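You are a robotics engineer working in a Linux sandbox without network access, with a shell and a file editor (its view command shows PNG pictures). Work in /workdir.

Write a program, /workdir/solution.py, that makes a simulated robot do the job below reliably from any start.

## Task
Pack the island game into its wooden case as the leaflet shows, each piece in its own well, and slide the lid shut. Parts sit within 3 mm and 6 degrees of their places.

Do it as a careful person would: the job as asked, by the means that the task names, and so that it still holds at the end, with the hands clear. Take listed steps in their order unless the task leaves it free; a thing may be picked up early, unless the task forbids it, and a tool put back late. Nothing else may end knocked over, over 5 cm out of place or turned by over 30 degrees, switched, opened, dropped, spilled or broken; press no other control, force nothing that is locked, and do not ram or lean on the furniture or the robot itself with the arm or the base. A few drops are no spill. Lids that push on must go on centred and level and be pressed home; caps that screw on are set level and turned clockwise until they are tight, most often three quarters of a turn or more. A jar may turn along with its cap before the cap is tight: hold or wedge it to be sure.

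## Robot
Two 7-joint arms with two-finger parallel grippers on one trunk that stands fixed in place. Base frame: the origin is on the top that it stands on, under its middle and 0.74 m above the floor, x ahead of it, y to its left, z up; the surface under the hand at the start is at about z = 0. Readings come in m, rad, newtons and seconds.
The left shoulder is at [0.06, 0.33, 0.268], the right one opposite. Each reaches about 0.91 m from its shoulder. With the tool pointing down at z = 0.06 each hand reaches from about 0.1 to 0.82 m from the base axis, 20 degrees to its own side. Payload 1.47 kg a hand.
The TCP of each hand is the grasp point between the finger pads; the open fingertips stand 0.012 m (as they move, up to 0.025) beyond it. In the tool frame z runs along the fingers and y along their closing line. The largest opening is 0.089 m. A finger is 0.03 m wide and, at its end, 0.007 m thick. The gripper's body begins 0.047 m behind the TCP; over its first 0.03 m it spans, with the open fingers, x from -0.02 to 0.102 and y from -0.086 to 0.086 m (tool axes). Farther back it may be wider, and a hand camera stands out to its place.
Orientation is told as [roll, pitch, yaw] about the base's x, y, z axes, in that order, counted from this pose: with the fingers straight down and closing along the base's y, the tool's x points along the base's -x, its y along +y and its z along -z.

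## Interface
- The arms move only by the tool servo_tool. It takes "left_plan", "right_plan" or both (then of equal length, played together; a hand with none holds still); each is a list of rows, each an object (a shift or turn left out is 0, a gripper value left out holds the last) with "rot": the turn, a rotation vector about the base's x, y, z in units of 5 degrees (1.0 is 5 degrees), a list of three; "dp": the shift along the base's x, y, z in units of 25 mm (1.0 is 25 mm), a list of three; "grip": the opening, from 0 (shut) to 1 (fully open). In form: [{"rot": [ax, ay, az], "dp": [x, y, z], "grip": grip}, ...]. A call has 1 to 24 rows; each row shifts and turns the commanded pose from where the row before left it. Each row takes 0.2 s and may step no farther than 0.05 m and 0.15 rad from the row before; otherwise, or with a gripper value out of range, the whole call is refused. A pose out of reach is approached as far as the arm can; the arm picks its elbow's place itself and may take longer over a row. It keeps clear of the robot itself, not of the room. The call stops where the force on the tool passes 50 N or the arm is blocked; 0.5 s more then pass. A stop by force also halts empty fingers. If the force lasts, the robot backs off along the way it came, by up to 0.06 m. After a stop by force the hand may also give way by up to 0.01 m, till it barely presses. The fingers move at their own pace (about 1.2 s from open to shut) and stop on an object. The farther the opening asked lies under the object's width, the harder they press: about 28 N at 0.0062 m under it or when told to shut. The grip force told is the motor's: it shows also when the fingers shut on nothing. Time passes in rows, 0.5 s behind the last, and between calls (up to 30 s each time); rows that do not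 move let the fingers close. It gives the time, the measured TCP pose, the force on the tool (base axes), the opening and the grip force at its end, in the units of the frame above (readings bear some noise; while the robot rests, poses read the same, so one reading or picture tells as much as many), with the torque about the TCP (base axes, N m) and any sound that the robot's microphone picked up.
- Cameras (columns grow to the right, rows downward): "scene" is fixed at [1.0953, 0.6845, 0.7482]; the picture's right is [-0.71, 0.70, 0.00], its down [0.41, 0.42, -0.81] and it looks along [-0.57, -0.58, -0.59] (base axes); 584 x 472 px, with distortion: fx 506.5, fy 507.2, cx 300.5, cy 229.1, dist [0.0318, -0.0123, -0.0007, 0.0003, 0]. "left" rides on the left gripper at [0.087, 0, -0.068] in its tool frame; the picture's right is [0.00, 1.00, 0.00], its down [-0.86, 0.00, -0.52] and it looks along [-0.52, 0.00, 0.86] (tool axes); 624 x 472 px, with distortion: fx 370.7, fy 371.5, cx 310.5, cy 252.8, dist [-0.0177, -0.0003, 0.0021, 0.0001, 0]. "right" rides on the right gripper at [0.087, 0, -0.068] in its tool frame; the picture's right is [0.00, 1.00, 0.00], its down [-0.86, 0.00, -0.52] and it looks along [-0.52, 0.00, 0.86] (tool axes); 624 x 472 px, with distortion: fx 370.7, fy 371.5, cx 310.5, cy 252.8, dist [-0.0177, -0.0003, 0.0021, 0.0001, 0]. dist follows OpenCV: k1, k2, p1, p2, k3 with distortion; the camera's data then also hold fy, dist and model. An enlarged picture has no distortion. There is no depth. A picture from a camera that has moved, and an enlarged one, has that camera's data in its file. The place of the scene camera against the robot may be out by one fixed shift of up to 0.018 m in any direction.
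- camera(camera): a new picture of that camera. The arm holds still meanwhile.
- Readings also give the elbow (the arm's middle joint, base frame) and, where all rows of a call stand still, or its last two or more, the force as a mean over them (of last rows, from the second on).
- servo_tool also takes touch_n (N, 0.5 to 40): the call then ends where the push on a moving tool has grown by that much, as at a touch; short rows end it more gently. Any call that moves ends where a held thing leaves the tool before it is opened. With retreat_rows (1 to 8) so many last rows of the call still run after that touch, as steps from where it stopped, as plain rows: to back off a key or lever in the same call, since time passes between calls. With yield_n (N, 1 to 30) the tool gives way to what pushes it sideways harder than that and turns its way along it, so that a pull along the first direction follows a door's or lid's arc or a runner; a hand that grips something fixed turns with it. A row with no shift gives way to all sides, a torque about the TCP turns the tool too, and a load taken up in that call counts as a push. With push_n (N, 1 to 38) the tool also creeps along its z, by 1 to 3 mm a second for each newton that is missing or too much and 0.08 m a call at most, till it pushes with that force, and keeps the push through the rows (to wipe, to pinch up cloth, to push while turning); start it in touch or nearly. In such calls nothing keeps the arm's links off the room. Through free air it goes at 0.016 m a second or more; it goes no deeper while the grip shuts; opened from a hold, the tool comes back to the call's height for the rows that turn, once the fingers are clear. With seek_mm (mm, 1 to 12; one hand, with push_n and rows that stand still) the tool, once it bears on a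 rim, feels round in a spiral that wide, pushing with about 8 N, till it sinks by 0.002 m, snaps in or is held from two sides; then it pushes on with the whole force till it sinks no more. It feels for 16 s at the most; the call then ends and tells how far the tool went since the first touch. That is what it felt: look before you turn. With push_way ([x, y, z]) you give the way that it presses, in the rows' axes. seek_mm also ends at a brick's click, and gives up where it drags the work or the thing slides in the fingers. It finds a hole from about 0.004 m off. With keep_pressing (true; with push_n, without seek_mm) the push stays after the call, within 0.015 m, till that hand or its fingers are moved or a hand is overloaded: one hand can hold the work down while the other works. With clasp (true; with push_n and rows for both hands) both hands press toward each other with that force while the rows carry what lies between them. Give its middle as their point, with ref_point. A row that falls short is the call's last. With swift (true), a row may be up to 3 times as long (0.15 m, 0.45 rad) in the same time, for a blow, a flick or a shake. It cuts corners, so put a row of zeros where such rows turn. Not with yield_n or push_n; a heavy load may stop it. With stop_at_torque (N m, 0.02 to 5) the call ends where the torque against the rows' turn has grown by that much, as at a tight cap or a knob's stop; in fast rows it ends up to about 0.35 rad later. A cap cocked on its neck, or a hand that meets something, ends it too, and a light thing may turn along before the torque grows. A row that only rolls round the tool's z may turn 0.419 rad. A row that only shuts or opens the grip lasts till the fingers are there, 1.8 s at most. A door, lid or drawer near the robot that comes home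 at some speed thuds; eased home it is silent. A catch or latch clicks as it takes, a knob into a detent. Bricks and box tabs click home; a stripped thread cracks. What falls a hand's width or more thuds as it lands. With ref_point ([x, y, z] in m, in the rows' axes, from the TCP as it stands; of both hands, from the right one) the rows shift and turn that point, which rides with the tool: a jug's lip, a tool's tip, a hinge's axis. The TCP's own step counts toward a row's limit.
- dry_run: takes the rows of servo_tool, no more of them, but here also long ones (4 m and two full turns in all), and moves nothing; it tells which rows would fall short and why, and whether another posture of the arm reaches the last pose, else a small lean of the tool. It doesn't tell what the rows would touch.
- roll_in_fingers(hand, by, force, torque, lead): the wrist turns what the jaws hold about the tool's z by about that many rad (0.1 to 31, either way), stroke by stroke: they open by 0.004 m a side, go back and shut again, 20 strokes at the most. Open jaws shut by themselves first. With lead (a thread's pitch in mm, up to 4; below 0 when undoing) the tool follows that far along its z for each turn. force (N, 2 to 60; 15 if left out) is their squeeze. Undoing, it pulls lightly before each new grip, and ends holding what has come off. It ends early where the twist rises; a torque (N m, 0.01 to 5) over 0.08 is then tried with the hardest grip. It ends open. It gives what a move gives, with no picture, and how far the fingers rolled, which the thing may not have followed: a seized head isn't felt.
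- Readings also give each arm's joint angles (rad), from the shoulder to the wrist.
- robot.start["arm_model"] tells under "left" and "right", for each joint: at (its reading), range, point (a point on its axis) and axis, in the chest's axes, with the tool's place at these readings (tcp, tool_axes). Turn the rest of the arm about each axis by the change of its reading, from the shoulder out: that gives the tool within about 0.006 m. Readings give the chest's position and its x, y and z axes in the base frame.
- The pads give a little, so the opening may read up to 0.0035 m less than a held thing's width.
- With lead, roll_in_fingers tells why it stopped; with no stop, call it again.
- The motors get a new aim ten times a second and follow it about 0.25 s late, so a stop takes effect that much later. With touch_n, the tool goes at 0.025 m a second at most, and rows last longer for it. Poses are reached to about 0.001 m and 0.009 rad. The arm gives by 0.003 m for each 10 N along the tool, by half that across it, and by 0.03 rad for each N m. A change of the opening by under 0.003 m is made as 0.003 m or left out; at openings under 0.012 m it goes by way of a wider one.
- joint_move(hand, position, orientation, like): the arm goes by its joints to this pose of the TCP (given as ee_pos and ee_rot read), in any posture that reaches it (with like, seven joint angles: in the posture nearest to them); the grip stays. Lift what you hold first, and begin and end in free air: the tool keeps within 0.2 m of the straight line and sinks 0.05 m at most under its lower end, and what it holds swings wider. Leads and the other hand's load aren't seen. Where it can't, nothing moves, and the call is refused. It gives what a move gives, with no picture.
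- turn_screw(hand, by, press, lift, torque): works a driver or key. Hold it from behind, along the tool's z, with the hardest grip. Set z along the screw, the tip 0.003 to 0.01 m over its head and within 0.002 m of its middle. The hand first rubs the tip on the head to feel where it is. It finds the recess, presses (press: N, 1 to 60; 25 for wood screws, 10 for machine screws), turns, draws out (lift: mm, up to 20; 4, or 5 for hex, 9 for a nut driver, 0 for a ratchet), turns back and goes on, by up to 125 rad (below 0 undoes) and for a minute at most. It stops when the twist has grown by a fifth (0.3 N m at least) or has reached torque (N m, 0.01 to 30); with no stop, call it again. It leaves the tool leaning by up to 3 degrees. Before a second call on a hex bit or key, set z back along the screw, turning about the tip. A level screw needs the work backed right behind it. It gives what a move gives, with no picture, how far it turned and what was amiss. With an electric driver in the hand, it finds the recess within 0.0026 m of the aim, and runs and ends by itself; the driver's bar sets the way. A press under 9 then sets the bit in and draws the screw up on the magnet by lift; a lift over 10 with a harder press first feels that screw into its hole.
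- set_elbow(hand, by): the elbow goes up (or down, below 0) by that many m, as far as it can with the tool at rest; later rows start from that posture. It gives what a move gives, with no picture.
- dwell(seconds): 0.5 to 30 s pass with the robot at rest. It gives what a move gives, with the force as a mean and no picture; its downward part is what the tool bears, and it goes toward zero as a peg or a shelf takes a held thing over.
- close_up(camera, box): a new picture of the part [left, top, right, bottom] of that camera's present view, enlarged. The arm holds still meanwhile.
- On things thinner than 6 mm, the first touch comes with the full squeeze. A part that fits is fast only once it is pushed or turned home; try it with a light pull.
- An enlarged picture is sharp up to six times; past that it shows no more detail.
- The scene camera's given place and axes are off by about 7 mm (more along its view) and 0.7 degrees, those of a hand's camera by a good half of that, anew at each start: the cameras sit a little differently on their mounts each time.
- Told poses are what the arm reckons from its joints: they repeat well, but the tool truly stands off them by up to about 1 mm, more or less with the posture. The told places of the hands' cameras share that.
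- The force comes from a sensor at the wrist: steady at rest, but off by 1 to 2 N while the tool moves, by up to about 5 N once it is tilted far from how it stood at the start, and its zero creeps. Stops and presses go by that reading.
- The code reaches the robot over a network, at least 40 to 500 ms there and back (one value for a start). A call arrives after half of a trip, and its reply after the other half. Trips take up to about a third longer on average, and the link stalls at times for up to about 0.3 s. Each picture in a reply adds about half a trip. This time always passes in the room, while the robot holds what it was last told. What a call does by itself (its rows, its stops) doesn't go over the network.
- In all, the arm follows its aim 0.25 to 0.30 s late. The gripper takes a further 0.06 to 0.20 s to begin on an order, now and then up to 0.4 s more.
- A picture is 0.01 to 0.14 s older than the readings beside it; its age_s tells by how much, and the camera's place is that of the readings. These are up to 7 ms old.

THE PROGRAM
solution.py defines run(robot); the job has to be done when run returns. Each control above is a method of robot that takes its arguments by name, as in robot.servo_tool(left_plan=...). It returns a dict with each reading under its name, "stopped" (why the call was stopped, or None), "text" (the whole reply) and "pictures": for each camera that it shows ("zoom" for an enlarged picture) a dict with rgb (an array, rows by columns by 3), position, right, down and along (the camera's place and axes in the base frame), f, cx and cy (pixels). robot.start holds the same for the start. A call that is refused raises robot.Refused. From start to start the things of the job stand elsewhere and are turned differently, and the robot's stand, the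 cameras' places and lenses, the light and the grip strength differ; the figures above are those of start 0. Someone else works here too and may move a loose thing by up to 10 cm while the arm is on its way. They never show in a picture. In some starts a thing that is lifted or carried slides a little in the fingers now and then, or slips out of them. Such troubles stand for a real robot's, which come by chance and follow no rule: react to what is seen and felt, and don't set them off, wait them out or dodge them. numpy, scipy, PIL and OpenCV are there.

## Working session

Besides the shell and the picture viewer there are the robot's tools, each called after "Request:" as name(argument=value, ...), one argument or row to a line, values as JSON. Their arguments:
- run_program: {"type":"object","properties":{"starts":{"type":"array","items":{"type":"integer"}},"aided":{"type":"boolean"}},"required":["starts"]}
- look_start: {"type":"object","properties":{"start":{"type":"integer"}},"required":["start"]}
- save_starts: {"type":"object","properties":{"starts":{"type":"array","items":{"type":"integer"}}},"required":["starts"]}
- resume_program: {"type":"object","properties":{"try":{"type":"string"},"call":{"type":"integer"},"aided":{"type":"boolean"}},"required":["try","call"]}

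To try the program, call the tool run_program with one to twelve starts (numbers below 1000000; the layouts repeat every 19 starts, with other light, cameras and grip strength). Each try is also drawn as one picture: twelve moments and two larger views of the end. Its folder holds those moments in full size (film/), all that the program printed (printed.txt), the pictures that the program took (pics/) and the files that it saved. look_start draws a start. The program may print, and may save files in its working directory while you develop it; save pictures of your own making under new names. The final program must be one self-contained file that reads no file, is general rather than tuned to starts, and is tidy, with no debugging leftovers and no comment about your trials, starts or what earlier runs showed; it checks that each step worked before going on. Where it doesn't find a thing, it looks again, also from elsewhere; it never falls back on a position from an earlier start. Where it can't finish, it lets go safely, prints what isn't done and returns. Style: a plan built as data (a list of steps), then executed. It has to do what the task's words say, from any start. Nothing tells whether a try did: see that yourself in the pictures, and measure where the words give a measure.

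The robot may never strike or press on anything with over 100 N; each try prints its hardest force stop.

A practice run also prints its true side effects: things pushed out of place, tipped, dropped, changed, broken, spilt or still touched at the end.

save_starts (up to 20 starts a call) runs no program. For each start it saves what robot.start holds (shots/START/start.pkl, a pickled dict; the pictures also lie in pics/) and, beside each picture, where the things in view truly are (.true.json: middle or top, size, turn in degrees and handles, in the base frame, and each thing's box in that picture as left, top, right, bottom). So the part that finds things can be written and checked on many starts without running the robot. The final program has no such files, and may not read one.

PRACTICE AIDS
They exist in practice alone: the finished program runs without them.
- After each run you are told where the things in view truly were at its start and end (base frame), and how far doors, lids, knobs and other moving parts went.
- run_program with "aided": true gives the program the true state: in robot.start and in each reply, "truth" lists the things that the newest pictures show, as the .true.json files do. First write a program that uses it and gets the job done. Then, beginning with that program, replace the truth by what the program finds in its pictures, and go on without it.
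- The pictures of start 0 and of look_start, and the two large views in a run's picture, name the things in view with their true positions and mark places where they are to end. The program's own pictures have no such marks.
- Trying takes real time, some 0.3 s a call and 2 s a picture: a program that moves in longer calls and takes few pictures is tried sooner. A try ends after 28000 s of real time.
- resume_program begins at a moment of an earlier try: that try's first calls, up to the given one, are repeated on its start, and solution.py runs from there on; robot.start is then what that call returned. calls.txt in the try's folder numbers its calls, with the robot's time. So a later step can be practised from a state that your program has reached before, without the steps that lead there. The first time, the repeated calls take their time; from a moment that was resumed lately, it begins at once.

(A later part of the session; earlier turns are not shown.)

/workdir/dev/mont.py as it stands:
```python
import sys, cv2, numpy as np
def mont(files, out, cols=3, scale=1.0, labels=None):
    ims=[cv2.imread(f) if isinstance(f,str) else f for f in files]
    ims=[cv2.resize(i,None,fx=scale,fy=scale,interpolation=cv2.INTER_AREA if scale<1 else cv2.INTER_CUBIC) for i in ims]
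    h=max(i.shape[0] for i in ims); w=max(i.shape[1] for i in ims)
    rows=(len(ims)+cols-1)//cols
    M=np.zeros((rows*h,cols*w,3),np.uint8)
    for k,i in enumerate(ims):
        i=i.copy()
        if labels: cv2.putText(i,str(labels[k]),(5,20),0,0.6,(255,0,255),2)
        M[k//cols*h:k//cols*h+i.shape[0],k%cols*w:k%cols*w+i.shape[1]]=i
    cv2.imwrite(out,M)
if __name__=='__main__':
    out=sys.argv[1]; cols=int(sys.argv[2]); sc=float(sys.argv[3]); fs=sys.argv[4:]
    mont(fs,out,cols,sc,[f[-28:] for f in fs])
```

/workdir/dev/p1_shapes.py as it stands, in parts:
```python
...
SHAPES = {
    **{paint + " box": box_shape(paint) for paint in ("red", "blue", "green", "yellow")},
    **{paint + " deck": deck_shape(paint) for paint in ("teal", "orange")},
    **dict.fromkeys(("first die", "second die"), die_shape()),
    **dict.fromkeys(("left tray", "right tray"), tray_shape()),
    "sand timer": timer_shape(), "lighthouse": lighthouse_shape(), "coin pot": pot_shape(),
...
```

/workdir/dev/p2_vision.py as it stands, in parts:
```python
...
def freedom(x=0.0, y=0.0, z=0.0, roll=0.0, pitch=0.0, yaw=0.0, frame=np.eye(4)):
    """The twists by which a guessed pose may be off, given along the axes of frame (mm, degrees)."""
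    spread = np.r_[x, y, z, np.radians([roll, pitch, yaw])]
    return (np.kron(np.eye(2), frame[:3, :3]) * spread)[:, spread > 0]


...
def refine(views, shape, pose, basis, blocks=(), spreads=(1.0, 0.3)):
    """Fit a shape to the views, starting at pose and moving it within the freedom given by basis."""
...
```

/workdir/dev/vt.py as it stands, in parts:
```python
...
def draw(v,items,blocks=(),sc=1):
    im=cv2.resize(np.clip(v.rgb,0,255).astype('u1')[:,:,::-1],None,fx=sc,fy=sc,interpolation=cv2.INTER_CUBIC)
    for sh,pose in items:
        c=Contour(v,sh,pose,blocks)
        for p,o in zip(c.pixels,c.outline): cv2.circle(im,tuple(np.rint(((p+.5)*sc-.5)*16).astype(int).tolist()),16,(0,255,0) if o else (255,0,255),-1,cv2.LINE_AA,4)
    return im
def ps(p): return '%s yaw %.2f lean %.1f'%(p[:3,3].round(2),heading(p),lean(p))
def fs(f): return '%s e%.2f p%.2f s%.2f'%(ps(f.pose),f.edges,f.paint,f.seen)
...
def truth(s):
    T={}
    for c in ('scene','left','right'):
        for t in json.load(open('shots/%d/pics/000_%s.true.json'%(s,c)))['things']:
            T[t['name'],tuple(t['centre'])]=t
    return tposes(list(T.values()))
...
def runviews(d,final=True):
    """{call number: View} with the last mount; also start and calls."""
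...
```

```bash
cd /workdir && cat dev/p3_arm.py dev/p4_hand.py dev/p5_world.py
```

```text
# ---------------------------------------------------------------- kinematics

DOWN = turn("y", 180)
CAMERA_SLANT = 31.2
CAMERA = shift(87, 0, -68) @ turn("y", -CAMERA_SLANT) @ turn("z", 90)

# The arm, stretched upwards from its shoulder, as capsules: joint that carries it, ends, radius.
LINKS = [
    (1, (0, 0, 0), (0, 84, 0), 55), (1, (0, 84, 0), (0, 80, 115), 58), (1, (0, 80, 115), (0, 0, 125), 52),
    (2, (0, 0, 125), (5, 10, 210), 50), (2, (5, 10, 210), (52, 55, 293), 52), (3, (52, 0, 293), (-25, 0, 386), 55),
    (4, (-25, 0, 386), (-25, 0, 520), 50), (4, (-25, 0, 520), (-25, -40, 636), 58),
    (5, (-25, 0, 636), (-101, 0, 636), 55), (6, (-101, 0, 636), (-101, 0, 790), 55),
]


class Arm:
    """Where an arm's tool and links are for given joint angles, and the reverse."""

    def __init__(self, start, name):
        model = start["arm_model"][name]
        chest = rigid(np.array(start["chest axes"]).T, 1000 * np.array(start["chest position"]))
        self.reading, self.limits = np.array(model["at"]), np.array(model["range"])
        self.points = apply(chest, 1000 * np.array(model["point"]))
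        self.axes = unit(np.array(model["axis"]) @ chest[:3, :3].T)
        self.tool = chest @ rigid(np.array(model["tool_axes"]).T, 1000 * np.array(model["tcp"]))
        self.shoulder, self.sense = self.points[0], np.sign(self.axes[0, 2])
        self.cross = np.cross(np.eye(3), self.axes[:, None])
        upright = self.frames(np.zeros(7))
        balls = [(joint, apply(inverse(upright[joint]), self.shoulder + centre), radius)
                 for joint, a, b, radius in LINKS for centre in np.linspace(a, b, 5)]
        self.carriers, self.centres, self.radii = map(np.array, zip(*balls))

    def frames(self, joints):
        angles = (joints - self.reading)[:, None, None]
        frames = np.tile(np.eye(4), (7, 1, 1))
        frames[:, :3, :3] += np.sin(angles) * self.cross + (1 - np.cos(angles)) * (self.cross @ self.cross)
        frames[:, :3, 3] = self.points - np.einsum("nij,nj->ni", frames[:, :3, :3], self.points)
        return np.array(list(itertools.accumulate(frames, np.matmul)))

    def layout(self, joints):
        """The tool's pose and the centres of the balls that make up the links."""
        frames = self.frames(joints)
        carriers = frames[self.carriers]
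        return frames[6] @ self.tool, np.einsum("nij,nj->ni", carriers[:, :3, :3], self.centres) + carriers[:, :3, 3]

    def solve(self, pose, swivel=0.0):
        """Joint angles for the pose with the upper arm rolled by swivel, or None if it is out of reach."""
        x, y, _ = apply(pose, (0, 0, -246)) - self.shoulder
        azimuth, yaw = np.arctan2(y, x), np.arctan2(-pose[0, 1], pose[1, 1])
        joints = np.array([self.sense * azimuth - swivel, 0.3, swivel, 1.9, 0, 1.0, self.sense * (azimuth - yaw) - np.pi])
        free = [0, 1, 3, 4, 5, 6]
        for _ in range(25):
            frames = self.frames(joints)
            tool = frames[6] @ self.tool
            error = twist_to(tool, pose) * [1, 1, 1, 300, 300, 300]
            if np.linalg.norm(error) < 0.5:
                joints[6] = wrap(joints[6], 2 * np.pi)
                return joints if ((joints - self.limits.T) * [[1], [-1]]).min() > 0.08 and joints[3] > 0.65 else None
            axes = np.einsum("nij,nj->ni", frames[:, :3, :3], self.axes)
            points = np.einsum("nij,nj->ni", frames[:, :3, :3], self.points) + frames[:, :3, 3]
            jacobian = np.c_[np.cross(axes, tool[:3, 3] - points), 300 * axes][free]
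            change = np.linalg.solve(jacobian @ jacobian.T + 40 * np.eye(6), jacobian @ error)
            joints[free] += change * min(1, 0.5 / abs(change).max())
        return None


# --------------------------------------------------------------------- hands

OPEN = 89.0


class Trouble(Exception):
    """Something went wrong that another attempt may put right."""


class Hand:
    """One arm with its gripper and camera; readings is shared and always holds the robot's last reply."""

    def __init__(self, robot, name, readings):
        self.robot, self.name, self.readings = robot, name, readings
        self.arm = Arm(robot.start, name)
        self.side = np.sign(self.arm.shoulder[1])
        self.mount = np.eye(4)
        self.gains = View(robot.start["pictures"][name], blocks=self.fingers()).balance()
        self.aim = self.pose
        self.load = None

    @property
    def pose(self):
        rotation = Rotation.from_euler("xyz", self.readings[self.name + "_ee_rot"]).as_matrix()
        return rigid(rotation, 1000 * np.array(self.readings[self.name + "_ee_pos"])) @ DOWN

    @property
    def gap(self):
        return 1000 * self.readings[self.name + "_finger_gap"]

    @property
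    def joints(self):
        return np.array(self.readings[self.name + "_joint angles"])

    def fingers(self):
        return [block.at(self.pose) for block in finger_blocks(self.gap)]

    def servo(self, rows, **options):
        """Play the rows; returns why they were cut short, if they were."""
        for first in range(0, len(rows), 24):
            self.readings.update(self.robot.servo_tool(**{self.name + "_plan": rows[first:first + 24]}, **options))
            if self.readings["stopped"]:
                break
        if self.readings["stopped"] or "push_n" in options or not near(self.pose, self.aim, 2, 1):
            self.aim = self.pose
        return self.readings["stopped"]

    def move(self, goal, step=25.0, **options):
        """Go straight to goal, by step a row."""
        twist, self.aim = twist_to(self.aim, goal), goal
        count = int(max(np.linalg.norm(twist[:3]) / step, np.linalg.norm(twist[3:]) / 0.1)) + 1
        row = {"dp": (twist[:3] / count / 25).tolist(), "rot": (np.degrees(twist[3:]) / count / 5).tolist()}
        return self.servo([row] * count, **options)

    def set_gap(self, gap):
        self.servo([{"grip": float(np.clip(gap / OPEN, 0, 1))}])

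    def jump(self, goal, joints):
        """Go to goal by the joints, or in a straight line if the robot refuses that."""
        orientation = Rotation.from_matrix((goal @ DOWN)[:3, :3]).as_euler("xyz")
        try:
            self.readings.update(self.robot.joint_move(hand=self.name, position=(goal[:3, 3] / 1000).tolist(),
                                                       orientation=orientation.tolist(), like=joints.tolist()))
            self.aim = goal if near(self.pose, goal, 3, 1) else self.pose
        except self.robot.Refused:
            if abs(joints - self.joints).max() < 0.8:
                self.move(goal)
        if not near(self.pose, goal, 6, 2):
            raise Trouble(f"the {self.name} hand did not get where it should")

    def view(self):
        picture = self.robot.camera(camera=self.name)["pictures"][self.name]
        return View(picture, self.mount, self.fingers(), self.gains)


def gaze(point, distance, yaw, slant):
    """The tool's pose from which its camera looks at a point, slant degrees from straight down."""
    attitude = turn("z", yaw) @ turn("y", CAMERA_SLANT - slant) @ DOWN @ CAMERA
    return rigid(attitude[:3, :3], point) @ shift(z=-distance) @ inverse(CAMERA)


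def tool_yaw(pose):
    return np.degrees(np.arctan2(-pose[0, 1], pose[1, 1]))
# ------------------------------------------------------------ world and grips

Grip = namedtuple("Grip", "pose width opening")         # pose: the tool in the thing's frame
Load = namedtuple("Load", "name pose width origin")     # pose: the thing in the tool's frame
RELEASE = 3.5                                           # how much wider than a piece the fingers open in the case
CASE_GRIPS = [Grip(turn("z", side) @ shift(0, 81, 26 + finger_reach(8)) @ turn("z", flip) @ DOWN, 8, 30)
              for side in (0, 180) for flip in (0, 180)]
LID_GRIP = Grip(shift(108.5, 0, LID_THICKNESS + 2 + finger_reach(14)) @ turn("z", 90) @ DOWN, 14, 36)


class World:
    """Where the things were last seen; the packed pieces count as parts of the case."""

    def __init__(self):
        self.poses, self.shapes, self.packed = {}, dict(SHAPES), set()

    def note_packed(self, name):
        self.packed.add(name)
        self.shapes["case"] = CaseShape(self.packed)
        del self.poses[name]

    def note_loose(self, name):
        self.packed.remove(name)
        self.shapes["case"] = CaseShape(self.packed)
        self.poses[name] = self.seat(name)

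    def walls(self, *left_out):
        return [solid.at(pose) for name, pose in self.poses.items() if name not in left_out
                for solid in self.shapes[name].solids]

    def floors(self, *left_out, sunk=0.0):
        return [floor.at(shift(z=-sunk) @ pose) for name, pose in self.poses.items() if name not in left_out
                for floor in self.shapes[name].floors]

    def screens(self, name):
        return self.walls(name) + self.floors(name, sunk=1.0)

    def clearances(self, points, *left_out):
        """How far the points keep from the table and from each part of each thing."""
        solids = self.walls(*left_out) + self.floors(*left_out)
        return np.array([points[:, 2].min(), *(solid.distance(points).min() for solid in solids)])

    def crowding(self, tool, gap, name, wanted):
        """How badly the hand, at tool, lacks the wanted clearance."""
        clearances = self.clearances(apply(tool, hand_points(gap)), name)
        return np.inf if clearances.min() < -0.5 else (np.maximum(wanted - clearances, 0) ** 2).sum()

    def rest_height(self, name, pose):
        """The height of the thing's origin if it lay, turned as in pose, on what is under it."""
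        if name not in WELLS:
            return 17.0 if name == "lid" else 0.0
        column = level(np.tile(pose[:2, 3], (40, 1)), 0) + np.arange(0.5, 40)[:, None] * UP
        ground = max([0, *(np.ceil(column[floor.distance(column) < 0, 2]).max(initial=0) for floor in self.floors())])
        return ground + pose[2, 3] - SHAPES[name].bottom(pose)

    def seat(self, name):
        """The pose of a piece that sits in its well."""
        return self.poses["case"] @ seat_in_case(name)

    def is_seated(self, name, pose):
        seat, twins = self.seat(name), SHAPES[name].twins
        if SHAPES[name].round:
            return near(pose, seat, 2.5, 180) and lean(pose) < 5
        return any(near(pose @ twin, seat, 2.5, 5) for twin in twins)

    def shows_seated(self, name, views):
        basis = freedom(0.6, 0.6, 3, 2, 2, 2)
        fit = refine(views, SHAPES[name], self.seat(name), basis, self.screens(name))
        return is_sure(fit) and self.is_seated(name, fit.pose)

    def lid_place(self, short, lift=0.6):
        """The pose of the lid in line with its grooves, short of shut by that much."""
        return self.poses["case"] @ shift(3.5 + short, 0, LEDGE + lift)

    def lid_shortfall(self):
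        """How far the lid has yet to slide; infinite if it is not in line with the grooves."""
        short = (inverse(self.lid_place(0)) @ self.poses["lid"])[0, 3]
        return short if near(self.poses["lid"], self.lid_place(short), 6, 4) else np.inf

    def detect(self, name, view, attitudes=None, region=WORKSPACE, slack=0.0):
        shape = self.shapes[name]
        return detect(view, shape, attitudes or shape.attitudes[:1], lambda pose: self.rest_height(name, pose),
                      region, self.walls(name), slack)

    def refit(self, name, views, pose, spread, flat):
        """Fit a thing that may be off from pose by spread, if flat only along the table."""
        angle = np.degrees(min(2 * spread / SHAPES[name].size.max(), 0.2))
        tilt = () if flat else (spread, angle, angle)
        return refine(views, self.shapes[name], pose, freedom(spread, spread, *tilt, yaw=angle), self.screens(name))

    def track(self, name, views, spread=3.0):
        """Follow a thing near where it was last seen; tells whether it is still there."""
        pose = self.poses[name]
        fit = self.refit(name, views, pose, spread, flat=name != "lid" and is_level(pose))
        if is_sure(fit):
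            self.poses[name] = fit.pose
        return is_sure(fit)


def is_level(pose):
    return abs(pose[2, :3]).max() > 1 - 1e-9


def levelled(pose):
    """The pose with the axis that is nearest to the vertical set upright."""
    axis = pose[:3, abs(pose[2, :3]).argmax()]
    normal = np.cross(axis * np.sign(axis[2]), UP)
    return nudge(pose, np.r_[0, 0, 0, unit(normal) * np.arcsin(np.linalg.norm(normal))])


def piece_grips(shape):
    """All ways to pinch a piece, as (tool pose in its frame, width, depth of the tips past its middle)."""
    for (yaw, width), tilt, flip in itertools.product(shape.pinches, range(0, 360, 15), (0, 180)):
        frame = turn("z", yaw) @ turn("y", tilt) @ DOWN @ turn("z", flip)
        rear = apply(inverse(frame), shape.marks["at"])[:, 2].min()
        for bite in np.arange(7, max(rear + 7, -12), -1.5):
            yield frame @ shift(z=bite - finger_reach(width)), width, bite


def choose_grip(world, name, goals, reachable):
    """The best grip that takes a piece from where it lies to one of the goals, and that goal."""
    shape = SHAPES[name]

    def best(poses, pinch, gaps, tilt, yaw):
        options = []
        for pose in poses:
            tool = pose @ pinch
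            if lean(tool @ DOWN) <= tilt:
                awkward = abs(wrap(tool_yaw(tool) - yaw)) / 60 + lean(tool @ DOWN) / 15
                options += [(world.crowding(tool, gap, name, 3) + awkward + (gaps[0] - gap) / 2, pose, gap)
                            for gap in gaps]
        ranked = sorted((option for option in options if option[0] < np.inf), key=lambda option: option[0])
        return next((option for option in ranked if reachable(option[1] @ pinch)), None)

    lying = [world.poses[name] @ twin for twin in shape.twins]
    for tilt in (10, 35, 65):
        plans = []
        for pinch, width, bite in piece_grips(shape):
            down = best(goals, pinch, [width + RELEASE], tilt, 180)
            up = down and best(lying, pinch, [min(width + 16, OPEN), width + 6], tilt, tool_yaw(down[1] @ pinch))
            if up:
                plans.append((up[0] + down[0] - bite / 2, up[1], Grip(pinch, width, up[2]), down[1]))
        if plans:
            _, world.poses[name], grip, goal = min(plans, key=lambda plan: plan[0])
            return grip, goal
    return None
```

```bash
cd /workdir && cat dev/p6_job.py | head -330
```

```text
# ----------------------------------------------------------------------- job

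FREE = 76.0                                          # height above which the way is clear
MIDDLE = np.array([480.0, 0.0, 0.0])                 # where both hands reach well
SWIVELS = (0.0, -0.3, 0.3, -0.6, 0.6, -0.9, 0.9)
CASE_LIFTS, LID_LIFTS = (10, 28, 45, 62), (72, 110, 150)
LID_CLEAR, LID_FED = 246.0, 190.0                    # the lid's way to go from outside the case, and once fed in


class Worker:
    """Both hands and what they know: getting about, looking, taking and putting down."""

    def __init__(self, robot):
        readings = dict(robot.start)
        self.left, self.right = (Hand(robot, name, readings) for name in ("left", "right"))
        self.world = World()
        self.poses = self.world.poses

    # Getting about

    def other(self, hand):
        return self.left if hand is self.right else self.right

    def nearer_hand(self, point):
        return self.left if point[1] > 80 else self.right

    def room(self, hand, joints):
        """How far the arm keeps from the leaflet and, less a margin, from the other arm."""
        tool, balls = hand.arm.layout(joints)
        other = self.other(hand)
        gaps = cdist(balls, other.arm.layout(other.joints)[1]) - hand.arm.radii[:, None] - other.arm.radii
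        if "leaflet" not in self.poses:
            return gaps.min() - 30
        card = SHAPES["leaflet"].solids[0].at(self.poses["leaflet"])
        return min(gaps.min() - 30, (card.distance(balls) - hand.arm.radii).min(),
                   card.distance(apply(tool, hand_points(OPEN))).min())

    def posture(self, hand, poses, start=None):
        """Joint angles for the first pose that leave room on the way from start and at all the poses."""
        best, most = None, 5.0
        for swivel in SWIVELS:
            postures = [hand.arm.solve(pose, swivel) for pose in poses]
            if all(joints is not None for joints in postures) and np.ptp(postures, axis=0).max() < 2:
                way = [] if start is None else np.linspace(start, postures[0], 9)[2:-1]
                room = min(self.room(hand, joints) for joints in [*way, *postures])
                if room > most:
                    best, most = postures[0], room
                if most > 35:
                    break
        return best

    def travel(self, hand, goal, *ahead):
        """Go through free air to goal, in a posture that also suits the poses ahead."""
        joints = self.posture(hand, [goal, *ahead], hand.joints)
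        if joints is None:
            raise Trouble(f"the {hand.name} hand has no clear way")
        hand.jump(goal, joints)

    def raised(self, hand, tool, height=FREE):
        """The pose straight above tool at which the hand and its load are in free air."""
        lowest = apply(tool, hand_points(round(hand.gap)))[:, 2].min()
        if hand.load:
            lowest = min(lowest, *(solid.at(tool @ hand.load.pose).corners()[:, 2].min()
                                   for solid in SHAPES[hand.load.name].solids))
        return shift(z=max(0.0, height - lowest)) @ tool

    def rise(self, hand):
        goal = self.raised(hand, hand.pose)
        if not near(goal, hand.pose, 3, 1):
            hand.move(goal, step=18)

    def park(self, hand):
        place = shift(480, 450 * hand.side, 260) @ turn("z", 180) @ DOWN
        if not near(hand.pose, place, 10, 5):
            self.rise(hand)
            self.travel(hand, place)

    def engage(self, hand):
        """Make way for this hand."""
        if not self.other(hand).load:
            self.park(self.other(hand))
        self.rise(hand)
        return hand

    # Looking

    def look(self, hand, point, distance, yaw=180, slant=20):
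        """A view of the point from about that side, or from as near to it as the arm gets."""
        self.engage(hand)
        for swing, tip in sorted(grid((0, -20, 20, -45, 45), (0, -15, 15, -30)).tolist(), key=np.linalg.norm):
            goal = self.raised(hand, gaze(point, distance, yaw + swing, slant + tip), FREE + 15)
            joints = self.posture(hand, [goal], hand.joints)
            if joints is not None:
                hand.jump(goal, joints)
                break
        if not hand.load and hand.gap < OPEN - 5:
            hand.set_gap(OPEN)
        return hand.view()

    def vantages(self, last):
        """Wide views, first of the place where a thing was last seen, then of the whole table."""
        spots = [] if last is None else [last[:3, 3] * [1, 1, 0]]
        spots += sorted((MIDDLE + [0, y, 0] for y in (0, -320, 380)),
                        key=lambda spot: 0 if last is None else abs(spot[1] - last[1, 3]))
        for yaw, slant, distance in ((180, 25, 340), (110, 32, 400), (250, 32, 400)):
            for spot in spots:
                yield self.look(self.nearer_hand(spot), spot, distance, yaw, slant)

    def inspect(self, name, guess):
        """Look closely from three sides at what may be the thing, however it lies; tells whether it is."""
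        shape, point = SHAPES[name], guess[:3, 3]
        views = [self.look(self.nearer_hand(point), point, 170 + shape.size.max() / 2, yaw, 32)
                 for yaw in (90, 270, 180)]
        region = Block(point - 35, point + 35)
        guesses = [guess] + [fit.pose for view in views
                             for fit in self.world.detect(name, view, shape.attitudes, region)[:2]]
        fit = max((self.world.refit(name, views, pose, 4.0, False) for pose in guesses), key=merit)
        fit = max(fit, self.world.refit(name, views, fit.pose, 2.0, False), key=merit)
        if merit(fit) < 0.55:
            return False
        pose, flat = fit.pose, levelled(fit.pose)
        if name != "lid" and near(pose, flat, 1, 200 / shape.size.max()):
            pose, rest = flat, self.world.rest_height(name, flat)
            if abs(pose[2, 3] - rest) < 2.5:
                pose[2, 3] = rest
        self.poses[name] = by_print(views, shape, pose, self.world.screens(name), shape.doubles)
        return True

    def find(self, name):
        """Search for a thing that is not where it was, from one place after another."""
        last = self.poses.pop(name, None)
        for view in self.vantages(last):
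            for fit in self.world.detect(name, view, SHAPES[name].attitudes)[:1]:
                if merit(fit) > 0.45 and self.inspect(name, fit.pose):
                    return
        raise Trouble(f"the {name} is nowhere to be seen")

    def spot(self, name, view, region=WORKSPACE, slack=0.0):
        """Note where the view shows the thing standing upright; tells whether it does."""
        for fit in self.world.detect(name, view, region=region, slack=slack)[:1]:
            if merit(fit) > 0.62 and fit.edges > 0.58:
                self.poses[name] = fit.pose
                self.read_print(name, view)
                return True
        return False

    def read_print(self, name, view):
        """Tell by its print which way a thing faces."""
        shape, pose = SHAPES[name], self.poses[name]
        doubles = [double for double in shape.doubles if lean(pose @ double @ inverse(pose)) < 20]
        self.poses[name] = by_print([view], shape, pose, self.world.screens(name), doubles)

    def follow(self, name, view):
        """Bring a thing's pose up to date; tells whether it had stayed in its place."""
        before = self.poses[name]
        if self.world.track(name, [view]):
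            return near(before, self.poses[name], 6, 180 if SHAPES[name].round else 12)
        if not self.spot(name, view, Block(before[:3, 3] - 130, before[:3, 3] + 130)):
            self.find(name)
        return False

    def glance(self, name):
        """Look whether a thing is still in its place, and where its neighbours are; tells whether it is."""
        if name not in self.poses:
            self.find(name)
        point = self.poses[name][:3, 3]
        distance, yaw, slant = (210, 200, 38) if name in WELLS else (280, 180, 20)
        view = self.look(self.nearer_hand(point), point, distance, yaw, slant)
        stayed = self.follow(name, view)
        if stayed:
            self.read_print(name, view)
        for other in [other for other in WELLS if other != name and other in self.poses]:
            place = self.poses[other][:3, 3]
            if view.sees(place[None], self.world.walls(other), 50)[0] and not self.world.track(other, [view]):
                self.spot(other, view, Block(place - 130, place + 130))
        return stayed

    def examine(self, name):
        """Find out exactly how a thing lies."""
        if name not in self.poses or not self.inspect(name, self.poses[name]):
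            self.find(name)

    # Taking and putting down

    def take(self, hand, name, grip):
        """Close the fingers on a thing, looking before each move whether it is still there."""
        self.engage(hand)
        tool = self.poses[name] @ grip.pose
        self.travel(hand, self.raised(hand, tool, FREE + 12), tool)
        hand.set_gap(grip.opening)
        if not self.follow(name, hand.view()):
            raise Trouble(f"the {name} has moved")
        tool = self.poses[name] @ grip.pose
        hand.move(shift(z=hand.pose[2, 3] - tool[2, 3] - 8) @ tool)
        hand.move(tool, touch_n=5)
        if not near(hand.pose, tool, 3, 2):
            raise Trouble(f"something is in the way to the {name}")
        if not self.world.track(name, [hand.view()], 1.5) or not near(hand.pose, self.poses[name] @ grip.pose, 4, 20):
            raise Trouble(f"the {name} has moved")
        hand.set_gap(grip.width - 6 if name in WELLS else 0)
        if not -4 < hand.gap - grip.width < 2.5:
            hand.set_gap(grip.opening)
            raise Trouble(f"the fingers missed the {name}")
        offset = apply(inverse(hand.pose) @ self.poses[name] @ grip.pose, (0, 0, 0))
        hand.load = Load(name, shift(offset[0], 0, offset[2]) @ inverse(grip.pose), hand.gap, self.poses[name])

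    def check_load(self, hand):
        """Note where the held thing is, or that it is no longer held."""
        name, pose, width, _ = hand.load
        self.poses[name] = hand.pose @ pose
        if hand.gap < width - 3:
            hand.load = None
            self.find(name)
            raise Trouble(f"the {name} slipped out of the fingers")

    def measure_load(self, hand, view):
        """See how the held thing sits between the fingers, where it may have slid and turned."""
        self.check_load(hand)
        name, tool = hand.load.name, hand.pose
        steady, slid = (refine([view], SHAPES[name], self.poses[name], basis, self.world.screens(name))
                        for basis in (freedom(0.7, 0.3, frame=tool), freedom(3, 0.3, 4, pitch=8, frame=tool)))
        aside = np.linalg.norm(np.cross(slid.pose[:3, 3] - steady.pose[:3, 3], unit(steady.pose[:3, 3] - view.eye)))
        fit = slid if slid.edges > steady.edges + 0.1 and (aside > 1 or not near(slid.pose, steady.pose, 3, 3)) else steady
        hand.load = hand.load._replace(pose=inverse(tool) @ fit.pose)
        self.poses[name] = fit.pose

    def release(self, hand, by):
        self.poses[hand.load.name] = hand.pose @ hand.load.pose
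        hand.set_gap(hand.gap + by)
        hand.load = None

    def put_down(self, hand, goal):
        """Lower the held thing from free air onto its goal and let go of it."""
        name, tool = hand.load.name, goal @ inverse(hand.load.pose)
        hand.move(shift(z=5) @ tool, touch_n=4)
        if near(hand.pose, tool, 7, 3):
            hand.move(shift(z=-2) @ tool, step=2, touch_n=3)
        self.check_load(hand)
        self.release(hand, 10)
        self.poses[name] = goal
        self.rise(hand)

    def swing(self, hand, name, hold, goal, lifts):
        """Tool poses that lift a big thing, take it over goal and turn it there; None if there is no such way."""
        start = self.poses[name]
        outline = np.vstack([solid.frame() for solid in SHAPES[name].solids])
        short = wrap(heading(goal) - heading(start))
        for angle, lift in itertools.product((short, short - np.copysign(360, short)), lifts):
            places = [(spot, 0) for spot in np.linspace(start[:2, 3], goal[:2, 3], 3)]
            places += [(goal[:2, 3], part) for part in np.linspace(0, angle, int(abs(angle) / 25) + 2)[1:]]
            poses = [shift(*spot, lift) @ turn("z", heading(start) + part) for spot, part in places]
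            tools = [pose @ inverse(hold) for pose in [start, *poses, goal]]
            if (all(self.world.clearances(apply(pose, outline), name)[1:].min() > 8 for pose in poses[1:])
                    and all(self.posture(hand, pair) is not None for pair in zip(tools, tools[1:]))):
                return tools[1:-1]
        return None

    def carry(self, name, grips, hands, goal, lifts):
        """Take a big thing by the handiest of the grips and bring it over goal; returns the hand that holds it."""
        for hand in hands:
            self.engage(hand)
            plans = [(self.swing(hand, name, inverse(grip.pose), goal, lifts), grip) for grip in grips]
            plans = [(max(np.linalg.norm(tool[:2, 3] - hand.arm.shoulder[:2]) for tool in tools) + 30 * len(tools),
                      grip) for tools, grip in plans if tools]
            if plans:
                break
        else:
            raise Trouble(f"there is no way to carry the {name}")
        self.take(hand, name, min(plans, key=lambda plan: plan[0])[1])
        self.bring(hand, goal, lifts)
        return hand

    def bring(self, hand, goal, lifts):
        """Bring the big thing that the hand holds over goal."""
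        tools = self.swing(hand, hand.load.name, hand.load.pose, goal, lifts)
        if tools is None:
            raise Trouble(f"there is no way to carry the {hand.load.name}")
        hand.move(tools[0], step=8)
        for tool in tools[1:]:
            self.check_load(hand)
            self.travel(hand, tool)
        self.check_load(hand)

    def hover(self, hand, goal):
        """Bring the held piece through free air over goal; returns the view from there."""
        self.rise(hand)
        self.check_load(hand)
        tool = goal @ inverse(hand.load.pose)
        self.travel(hand, self.raised(hand, tool), tool)
        view = hand.view()
        self.measure_load(hand, view)
        return view


class Packer(Worker):
    """The steps of the job."""

    def find_leaflet(self):
        """Find the leaflet's stand, which the arms have to keep clear of."""
        for yaw in (180, 160, 200):
            view = self.look(self.right, (250, 0, 90), 480, yaw, 45)
            if self.spot("leaflet", view, slack=6.0) and self.world.track("leaflet", [view], 10.0):
                return

    def find_case(self):
        if not any(self.spot("case", view, slack=6.0) for view in self.vantages(None)):
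            raise Trouble("the case is nowhere to be seen")

    def calibrate(self, side):
        """Work out how a hand's camera truly sits, from four views of the case."""
        hand, matches = getattr(self, side), []
        for aside, distance, yaw, slant in ((-30, 270, 90, 25), (30, 270, 270, 25), (-70, 200, 180, 28), (70, 200, 180, 28)):
            view = self.look(hand, self.poses["case"][:3, 3] + [0, aside, 30], distance, yaw, slant)
            fit = self.world.refit("case", [view], self.poses["case"], 6.0, False)
            if fit.edges < 0.7 and self.spot("case", view, slack=6.0):
                fit = self.world.refit("case", [view], self.poses["case"], 3.0, False)
            if fit.edges < 0.7:
                self.find_case()
                raise Trouble("the case has moved")
            matches += fit.matches
        mount, self.poses["case"], misfit = solve_mount(matches, self.poses["case"])
        if misfit > 0.9:
            raise Trouble(f"the views of the {side} camera do not agree")
        hand.mount = mount

    def survey(self, side, names):
        """Find the tray on one side and the things on it."""
        hand, tray = getattr(self, side), side + " tray"
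        middle = np.array([MIDDLE[0], self.poses["case"][1, 3] + 320 * hand.side, 0])
        for distance, yaw, slant in ((430, 180, 10), (350, 180, 36), (380, 130, 36), (380, 230, 36)):
```

```bash
cd /workdir && cat dev/p6_job.py | tail -n +331; cat dev/p7_plan.py
```

```text
            view = self.look(hand, middle, distance, yaw, slant)
            for name in names:
                if name not in self.poses:
                    self.spot(name, view, slack=3.0 * (name == "lid"))
            pose, clearness = find_tray(view, middle, self.world.walls(tray))
            if tray not in self.poses and clearness > 0.68:
                self.poses[tray], middle = pose, pose[:3, 3]
            if all(name in self.poses for name in [tray, *names]):
                break
        for name in names:
            if name not in self.poses:
                self.find(name)
            elif name in WELLS:
                self.poses[name][2, 3] = self.world.rest_height(name, self.poses[name])

    def lid_trouble(self, pose):
        """How much room and reach would be missing for the packing and the lid if the case stood at pose."""
        lid_way = apply(pose, Block((-130, -125, 60), (370, 125, 100)).frame())
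        far_well, handle = apply(pose, [(89, 0, 0), (360, 0, 0)])
        return (np.maximum(-self.world.clearances(lid_way, "case", "lid"), 0).max()
                + sum(max(np.linalg.norm(point[:2] - hand.arm.shoulder[:2]) - 650, 0)
                      for hand, point in ((self.right, far_well), (self.left, handle), (self.left, pose[:3, 3]))))

    def arrange_case(self):
        """Stand the case between the trays with its open end to the left, where the lid has room to slide in."""
        def cost(pose):
            tight = np.maximum(10 - self.world.clearances(apply(pose, outline), "case")[1:], 0).max()
            return 10 * tight + self.lid_trouble(pose) + np.linalg.norm(pose[:3, 3] - MIDDLE) / 20

        self.glance("case")
        case, outline = self.poses["case"], Block((-120, -85, 3), (120, 85, 64)).frame()
        goal = min((shift(x, y) @ turn("z", 90) for x, y in grid(range(440, 521, 20), range(-140, 141, 7))), key=cost)
        if is_level(case) and case[2, 3] < 2 and abs(wrap(heading(case) - 90)) < 15 \
                and self.lid_trouble(case) < self.lid_trouble(goal) + 10:
            return
        hand = self.left if case[1, 3] + goal[1, 3] > 0 else self.right
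        hand = self.carry("case", CASE_GRIPS, [hand, self.other(hand)], goal, CASE_LIFTS)
        self.put_down(hand, goal)
        if not self.glance("case"):
            raise Trouble("the case does not stand where it should")

    def insert(self, hand, twin):
        """Bring the held piece over its well, lower it and feel it in; tells whether it went down."""
        name = hand.load.name
        depth = INSERT_TOP - WELLS[name].floor
        if not self.follow("case", self.hover(hand, self.world.seat(name) @ twin)):
            return False
        tool = self.world.seat(name) @ twin @ inverse(hand.load.pose)
        inward = self.poses["case"][:3, 1] * 2.5 * (WELLS[name].y < -40)
        hand.move(shift(*inward) @ self.raised(hand, tool, FREE - 6))
        if hand.move(shift(z=depth + 2) @ tool, touch_n=4) is None:
            hand.move(shift(z=-1.5) @ tool, step=2.5, touch_n=3)
        self.check_load(hand)
        if 3 < hand.pose[2, 3] - tool[2, 3] < depth + 5:
            hand.servo([{}] * 3, push_n=6, seek_mm=3)
            self.check_load(hand)
        return hand.pose[2, 3] - tool[2, 3] < depth / 2

    def pack(self, name):
        """Put a piece into its well."""
        self.glance(name)
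        if not self.world.is_seated(name, self.poses[name]):
            hand = self.engage(self.nearer_hand(self.poses[name][:3, 3]))
            seats = [self.world.seat(name) @ twin for twin in SHAPES[name].twins]
            plan = choose_grip(self.world, name, seats, lambda tool: self.posture(hand, [tool]) is not None)
            if plan is None:
                raise Trouble(f"there is no way to take the {name}")
            grip, goal = plan
            twin = inverse(self.world.seat(name)) @ goal
            self.take(hand, name, grip)
            if not any(self.insert(hand, twin) for _ in range(3)):
                raise Trouble(f"the {name} does not go into its well")
            self.release(hand, RELEASE)
            self.rise(hand)
            hand.set_gap(OPEN)
            view = hand.view()
            self.world.track("case", [view])
            if not self.world.shows_seated(name, [view]):
                self.examine(name)
                if not self.world.is_seated(name, self.poses[name]):
                    raise Trouble(f"the {name} does not sit in its well")
        self.world.note_packed(name)

    def review(self):
        """See that each piece still sits in its well, and put back any that does not."""
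        self.glance("case")
        middle = apply(self.poses["case"], (0, 0, 30))
        views = [self.look(self.left, middle, 250, yaw, 25) for yaw in (120, 240)]
        self.world.track("case", views)
        for name in WELLS:
            if name in self.world.packed:
                self.world.note_loose(name)
            if name in self.poses and self.world.shows_seated(name, views):
                self.world.note_packed(name)
            else:
                self.examine(name)
                self.pack(name)

    def sight_lid(self):
        """See with the right camera how the held lid stands against the case's open end."""
        hand = self.left
        self.check_load(hand)
        view = self.look(self.right, apply(self.poses["case"], (110, 0, 50)), 320, heading(self.poses["case"]), 42)
        if not self.follow("case", view):
            raise Trouble("the case has moved")
        self.check_load(hand)
        if not self.world.track("lid", [view]) and not self.world.track("lid", [view], 8.0):
            raise Trouble("the lid is not where the hand should hold it")
        hand.load = hand.load._replace(pose=inverse(hand.pose) @ self.poses["lid"])

    def steer_lid(self, short, lift=0.6):
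        """Move the held lid along the line of the grooves; tells whether it went freely."""
        stopped = self.left.move(self.world.lid_place(short, lift) @ inverse(self.left.load.pose), step=5, touch_n=2.5)
        self.check_load(self.left)
        return not stopped

    def feed_lid(self):
        """Bring the lid to the case's open end and feed its nose into the grooves."""
        self.examine("lid")
        if self.world.lid_shortfall() < LID_FED:
            return
        self.arrange_case()
        self.carry("lid", [LID_GRIP], [self.left], self.world.lid_place(LID_CLEAR, 3), LID_LIFTS)
        self.measure_load(self.left, self.left.view())
        self.sight_lid()
        self.steer_lid(LID_CLEAR - 6, 2.5)
        self.sight_lid()
        if all(self.steer_lid(*place) for place in ((235, 2.5), (220, 2.5), (210,), (LID_FED - 20,))):
            self.sight_lid()
        if not self.world.lid_shortfall() < LID_FED:
            raise Trouble("the lid does not enter its grooves")

    def shut_lid(self):
        """Slide the lid up to the far wall, let go of it and see that it is shut."""
        hand = self.left
        if not hand.load:
            self.feed_lid()
        if not hand.load:
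            self.take(hand, "lid", LID_GRIP)
        self.park(self.right)
        if self.steer_lid(4):
            self.steer_lid(-2)
        self.release(hand, 10)
        self.rise(hand)
        middle = apply(self.poses["case"], (-30, 0, LEDGE))
        views = [self.look(hand, middle, 260, heading(self.poses["case"]) + swing, 35) for swing in (0, 60)]
        if not (self.world.track("lid", views) and self.world.track("case", views, 7.0)
                and abs(self.world.lid_shortfall()) < 1.5):
            raise Trouble("the lid is not shut")

    def withdraw(self):
        for hand in (self.left, self.right):
            self.park(hand)

    def let_go(self):
        """Put whatever a hand holds back where it came from."""
        for hand in (hand for hand in (self.left, self.right) if hand.load):
            self.check_load(hand)
            name, origin = hand.load.name, hand.load.origin
            self.park(self.other(hand))
            if name in WELLS:
                self.hover(hand, origin)
            else:
                if name == "lid" and self.world.lid_shortfall() < LID_CLEAR:
                    hand.move(shift(*self.poses["lid"][:3, 0] * (LID_CLEAR - self.world.lid_shortfall())) @ hand.aim, step=5)
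                    self.check_load(hand)
                self.bring(hand, origin, LID_LIFTS if name == "lid" else CASE_LIFTS)
            self.put_down(hand, origin)
# ---------------------------------------------------------------------- plan

Step = namedtuple("Step", "aim action arguments")
ATTEMPTS = 6

PLAN = [
    Step("find the leaflet", Packer.find_leaflet, ()),
    Step("find the case", Packer.find_case, ()),
    Step("check the right camera against the case", Packer.calibrate, ("right",)),
    Step("find the leaflet more exactly", Packer.find_leaflet, ()),
    Step("find the things on the right", Packer.survey,
         ("right", ("red box", "blue box", "green box", "yellow box", "teal deck", "orange deck", "sand timer",
                    "lighthouse", "first die"))),
    Step("check the left camera against the case", Packer.calibrate, ("left",)),
    Step("find the things on the left", Packer.survey, ("left", ("lid", "coin pot", "second die"))),
    Step("stand the case so that the lid can slide in", Packer.arrange_case, ()),
    *[Step(f"put the {name} into its well", Packer.pack, (name,)) for name in WELLS],
    Step("see that all pieces sit in their wells", Packer.review, ()),
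    Step("feed the lid into its grooves", Packer.feed_lid, ()),
    Step("slide the lid shut", Packer.shut_lid, ()),
    Step("take the hands away", Packer.withdraw, ()),
]


def run(robot):
    packer = Packer(robot)
    for number, step in enumerate(PLAN):
        for attempt in range(ATTEMPTS):
            try:
                if attempt:
                    packer.let_go()
                step.action(packer, *step.arguments)
                break
            except (Trouble, robot.Refused) as trouble:
                print(f"Trying to {step.aim}: {trouble}.")
        else:
            print("Not done: " + "; ".join(step.aim for step in PLAN[number:]) + ".")
            return
    print("The game is packed and the lid is shut.")
```

```bash
cd /workdir && cat dev/vt.py dev/show.py dev/lg.sh; grep -n -i "leaflet" runs/00[78]*/log.txt | cut -c1-260
```

```text
import glob,pickle,json,time,sys
for f in sorted(glob.glob('dev/p[1-6]_*.py')): exec(compile(open(f).read(),f,'exec'))
from mont import mont
def tool(st,h): return rigid(Rotation.from_euler('xyz',st[h+'_ee_rot']).as_matrix(),1000*np.array(st[h+'_ee_pos']))@DOWN
def mkview(p,st,h,mount=np.eye(4)): return View(p,mount,[b.at(tool(st,h)) for b in finger_blocks(1000*st[h+'_finger_gap'])] if h!='scene' else [])
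def load(f,mount=np.eye(4)):
    p=pickle.load(open(f,'rb')); v=mkview(p,p['state'],p['cam'],mount); v.p=p; return v
def draw(v,items,blocks=(),sc=1):
    im=cv2.resize(np.clip(v.rgb,0,255).astype('u1')[:,:,::-1],None,fx=sc,fy=sc,interpolation=cv2.INTER_CUBIC)
    for sh,pose in items:
        c=Contour(v,sh,pose,blocks)
        for p,o in zip(c.pixels,c.outline): cv2.circle(im,tuple(np.rint(((p+.5)*sc-.5)*16).astype(int).tolist()),16,(0,255,0) if o else (255,0,255),-1,cv2.LINE_AA,4)
    return im
def ps(p): return '%s yaw %.2f lean %.1f'%(p[:3,3].round(2),heading(p),lean(p))
def fs(f): return '%s e%.2f p%.2f s%.2f'%(ps(f.pose),f.edges,f.paint,f.seen)
np.set_printoptions(suppress=True,linewidth=200)
def truth(s):
    T={}
    for c in ('scene','left','right'):
        for t in json.load(open('shots/%d/pics/000_%s.true.json'%(s,c)))['things']:
            T[t['name'],tuple(t['centre'])]=t
    return tposes(list(T.values()))
def tposes(T):
    P={}; bx=[t for t in T if t['name']=='player box']; dk=[t for t in T if 'deck' in t['name']]
    def pose(t,z=None,dy=0): c=1000*np.array(t['centre']); return shift(c[0],c[1],c[2] if z is None else z)@turn('z',t['yaw']+dy)
    for n,t in zip(('red box','blue box','green box','yellow box'),bx): P[n]=pose(t)
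    for n,t in zip(('teal deck','orange deck'),dk): P[n]=pose(t)
    for t in T:
        n=t['name']
        if 'case' in n: P['case']=pose(t,0)
        if 'lid' in n: P['lid']=pose(t)@shift(z=-10.5)
        if 'leaflet' in n: P['leaflet']=pose(t,0)@shift(y=-26.5)
        if 'tray' in n: P['left tray' if t['centre'][1]>0 else 'right tray']=pose(t,0)
        if 'die' in n: P['second die' if t['centre'][1]>0.1 else 'first die']=pose(t)
        if 'timer' in n: P['sand timer']=pose(t,None,-90)
        if 'pawn' in n: P['lighthouse']=pose(t)
        if 'pot' in n: P['coin pot']=pose(t)
    return P
def runviews(d,final=True):
    """{call number: View} with the last mount; also start and calls."""
    start,calls=pickle.load(open(d+'/calls.pkl','rb'))
    st=dict(start); last=[c[3] for c in calls if c[3]][-1]; V={}
    for i,(n,k,r,s) in enumerate(calls):
        if r is None: continue
        if n in('camera','close_up'):
            h=k['camera']; m,g,l=(last if final else s)['hands'][h]
            v=View(r['pictures'][h if n=='camera' else 'zoom'],m,[b.at(tool(st,h)) for b in finger_blocks(1000*st[h+'_finger_gap'])],g)
            v.h=h; v.tool=tool(st,h); v.snap=s; v.truth=r.get('truth'); v.raw=r['pictures'][h if n=='camera' else 'zoom']['rgb']; v.st=dict(st); V[i+1]=v
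        else: st.update(r)
    return V,start,calls
from vt import *
d=sys.argv[1]; V,start,calls=runviews(d); ims=[]
sc=float(sys.argv[2])
for a in sys.argv[3:]:
    n=int(a); im=V[n].raw[:,:,::-1].copy(); cv2.putText(im,a,(5,20),0,.7,(0,255,0),2); ims.append(cv2.resize(im,None,fx=sc,fy=sc))
c=2 if len(ims)<=4 else 3
while len(ims)%c: ims.append(ims[0]*0)
cv2.imwrite('dev/m.png',np.vstack([np.hstack(ims[i:i+c]) for i in range(0,len(ims),c)]))
#!/bin/bash
# lg.sh run [from-pattern]
sed 's/ q3 [-0-9.]* */ /; s/[0-9]* (\(right\|left\) hand): the force on the tool changed by as much as was asked/TOUCH/; s/{.touch_n.: \([0-9.]*\)}/t\1/' /workdir/runs/$1/log.txt | cut -c1-${W:-160}
runs/007_start0/log.txt:14:> spot leaflet V11
runs/007_start0/log.txt:15: detect leaflet V11 => [(238.2 7.7 0.0 y95.8 l0.0) e0.64 p0.75 s0.80 m0.67 (120.3 -203.3 0.0 y-178.5 l0.0) e0.39 p0.59 s0.75 m0.46 (130.5 21.8 0.0 y150.3 l0.0) e0.34 p0.55 s0.87 m0.41 (124.9 137.1 0.0 y110.7 l0.0) e0.31 p0.59 s0.81 m
runs/007_start0/log.txt:17:refit leaflet [V11] (238.2 7.7 0.0 y95.8 l0.0) 10.00 => (238.2 7.7 0.0 y95.9 l0.0) e0.64 p0.75 s0.80 m0.68
runs/007_start0/log.txt:165:POSE leaflet (238.2 7.7 0.0 y95.9 l0.0)
runs/007_start1/log.txt:14:> spot leaflet V11
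runs/007_start1/log.txt:15: detect leaflet V11 => [(217.8 39.6 -0.0 y96.6 l0.0) e0.31 p0.68 s0.82 m0.43 (128.9 -169.4 0.0 y83.1 l0.0) e0.32 p0.59 s0.86 m0.41 (123.6 6.2 0.0 y150.3 l0.0) e0.28 p0.59 s0.89 m0.39 (164.0 85.5 0.0 y6.4 l0.0) e0.25 p0.57 s0.88 m0.36
runs/007_start1/log.txt:18:> spot leaflet V13
runs/007_start1/log.txt:19: detect leaflet V13 => [(116.6 207.3 0.0 y88.8 l0.0) e0.39 p0.64 s0.71 m0.47 (102.4 -7.4 0.0 y152.1 l0.0) e0.38 p0.58 s0.86 m0.44 (140.9 -179.7 0.0 y-179.0 l0.0) e0.31 p0.68 s0.72 m0.44 (215.0 37.9 0.0 y95.2 l0.0) e0.28 p0.72 s0.91 m
runs/007_start1/log.txt:22:> spot leaflet V15
runs/007_start1/log.txt:23: detect leaflet V15 => [(228.5 -68.5 0.0 y90.1 l0.0) e0.74 p0.79 s0.80 m0.76 (176.1 88.9 0.0 y172.0 l0.0) e0.37 p0.58 s0.90 m0.44 (140.3 -199.6 0.0 y39.7 l0.0) e0.33 p0.67 s0.75 m0.44 (151.2 -266.9 0.0 y86.1 l0.0) e0.31 p0.51 s0.62 m
runs/007_start1/log.txt:25:refit leaflet [V15] (228.5 -68.5 0.0 y90.1 l0.0) 10.00 => (228.5 -68.5 0.0 y90.1 l0.0) e0.74 p0.79 s0.80 m0.76
runs/007_start1/log.txt:206:POSE leaflet (228.5 -68.5 0.0 y90.1 l0.0)
runs/007_start9/log.txt:14:> spot leaflet V11
runs/007_start9/log.txt:15: detect leaflet V11 => [(206.6 -25.5 -0.0 y90.8 l0.0) e0.66 p0.80 s0.85 m0.71 (128.9 132.0 0.0 y120.8 l0.0) e0.34 p0.68 s0.80 m0.45 (147.8 -213.7 0.0 y48.7 l0.0) e0.32 p0.70 s0.75 m0.44 (131.4 -76.0 0.0 y160.9 l0.0) e0.32 p0.65 s0.76
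runs/007_start9/log.txt:17:refit leaflet [V11] (206.6 -25.5 -0.0 y90.8 l0.0) 10.00 => (206.5 -25.5 -0.0 y90.8 l0.0) e0.67 p0.80 s0.85 m0.71
runs/007_start9/log.txt:200:POSE leaflet (206.5 -25.5 -0.0 y90.8 l0.0)
runs/008_start1/log.txt:14:> spot leaflet V11
runs/008_start1/log.txt:15: detect leaflet V11 => [(217.5 40.5 0.0 y90.5 l0.0) e0.61 p0.63 s0.84 m0.62 (131.0 -141.7 0.0 y91.0 l0.0) e0.34 p0.57 s0.88 m0.42 (131.9 19.3 -0.0 y150.1 l0.0) e0.27 p0.60 s0.92 m0.38 (245.0 -72.1 0.0 y61.3 l0.0) e0.22 p0.57 s0.86 m0
runs/008_start1/log.txt:18:> spot leaflet V13
runs/008_start1/log.txt:19: detect leaflet V13 => [(117.4 202.0 0.0 y88.9 l0.0) e0.37 p0.63 s0.71 m0.46 (122.4 -177.1 0.0 y-178.5 l0.0) e0.30 p0.69 s0.74 m0.43 (208.9 35.0 0.0 y97.0 l0.0) e0.27 p0.71 s0.91 m0.41 (124.9 64.3 0.0 y19.7 l0.0) e0.25 p0.61 s0.85 m0
runs/008_start1/log.txt:22:> spot leaflet V15
runs/008_start1/log.txt:23: detect leaflet V15 => [(228.5 -68.4 0.0 y90.0 l0.0) e0.74 p0.79 s0.79 m0.76 (157.4 -94.4 0.0 y-128.6 l0.0) e0.37 p0.67 s0.88 m0.47 (149.8 -187.4 -0.0 y39.4 l0.0) e0.38 p0.60 s0.75 m0.46 (157.6 -259.5 0.0 y88.1 l0.0) e0.38 p0.57 s0.6
runs/008_start1/log.txt:25:refit leaflet [V15] (228.5 -68.4 0.0 y90.0 l0.0) 10.00 => (228.5 -68.3 0.0 y90.0 l0.0) e0.74 p0.79 s0.79 m0.76
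runs/008_start2/log.txt:14:> spot leaflet V11
runs/008_start2/log.txt:15: detect leaflet V11 => [(228.7 83.2 0.0 y95.8 l0.0) e0.41 p0.66 s0.91 m0.50 (218.3 30.5 0.0 y-19.4 l0.0) e0.34 p0.68 s1.00 m0.45 (133.2 206.9 0.0 y99.1 l0.0) e0.37 p0.52 s0.88 m0.42 (143.7 78.9 0.0 y30.6 l0.0) e0.32 p0.56 s0.83 m0.40
runs/008_start2/log.txt:18:> spot leaflet V13
runs/008_start2/log.txt:19: detect leaflet V13 => [(234.5 73.8 -0.0 y89.5 l0.0) e0.89 p0.75 s0.83 m0.84 (103.1 -57.2 0.0 y18.6 l0.0) e0.35 p0.57 s0.92 m0.42 (111.9 100.4 -0.0 y32.2 l0.0) e0.32 p0.63 s0.74 m0.42 (116.4 -3.4 0.0 y149.7 l0.0) e0.33 p0.59 s0.84 m0
runs/008_start2/log.txt:21:refit leaflet [V13] (234.5 73.8 -0.0 y89.5 l0.0) 10.00 => (243.3 74.2 -0.0 y89.8 l0.0) e0.67 p0.80 s0.84 m0.71
```

```bash
cd /workdir && cat > dev/t23.py <<'E'
from vt import *
ims=[]
for d,s,ns in (('007_start0',0,[11]),('008_start1',1,[11,13]),('007_start9',9,[11]),('008_start2',2,[11,13])):
    V,start,calls=runviews('runs/'+d); T=truth(s)
    for n in ns:
        v=V[n]
        f=refine([v],SHAPES['leaflet'],T['leaflet'],freedom(5,5,0,yaw=1))
        print(d,n,ps(T['leaflet']),fs(f))
        ims.append(draw(v,[(SHAPES['leaflet'],f.pose)]))
cv2.imwrite('dev/m.png',np.vstack([np.hstack(ims[i:i+3]) for i in (0,3)]))
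E
python3 dev/t23.py
```

```text
007_start0 11 [239.35   8.77   0.  ] yaw 96.00 lean 0.0 [238.17   7.76   0.  ] yaw 95.87 lean 0.0 e0.64 p0.75 s0.80
008_start1 11 [228.5 -69.    0. ] yaw 90.00 lean 0.0 [227.23 -68.7    0.  ] yaw 89.97 lean 0.0 e0.63 p0.79 s0.90
008_start1 13 [228.5 -69.    0. ] yaw 90.00 lean 0.0 [227.75 -68.29   0.  ] yaw 89.91 lean 0.0 e0.55 p0.81 s0.91
007_start9 11 [209.5  -25.54   0.  ] yaw 91.00 lean 0.0 [206.56 -25.48   0.  ] yaw 90.85 lean 0.0 e0.67 p0.80 s0.85
008_start2 11 [243.5  73.    0. ] yaw 90.00 lean 0.0 [243.02  74.3    0.  ] yaw 89.86 lean 0.0 e0.60 p0.75 s0.92
008_start2 13 [243.5  73.    0. ] yaw 90.00 lean 0.0 [243.33  74.16   0.  ] yaw 89.83 lean 0.0 e0.67 p0.80 s0.84
```

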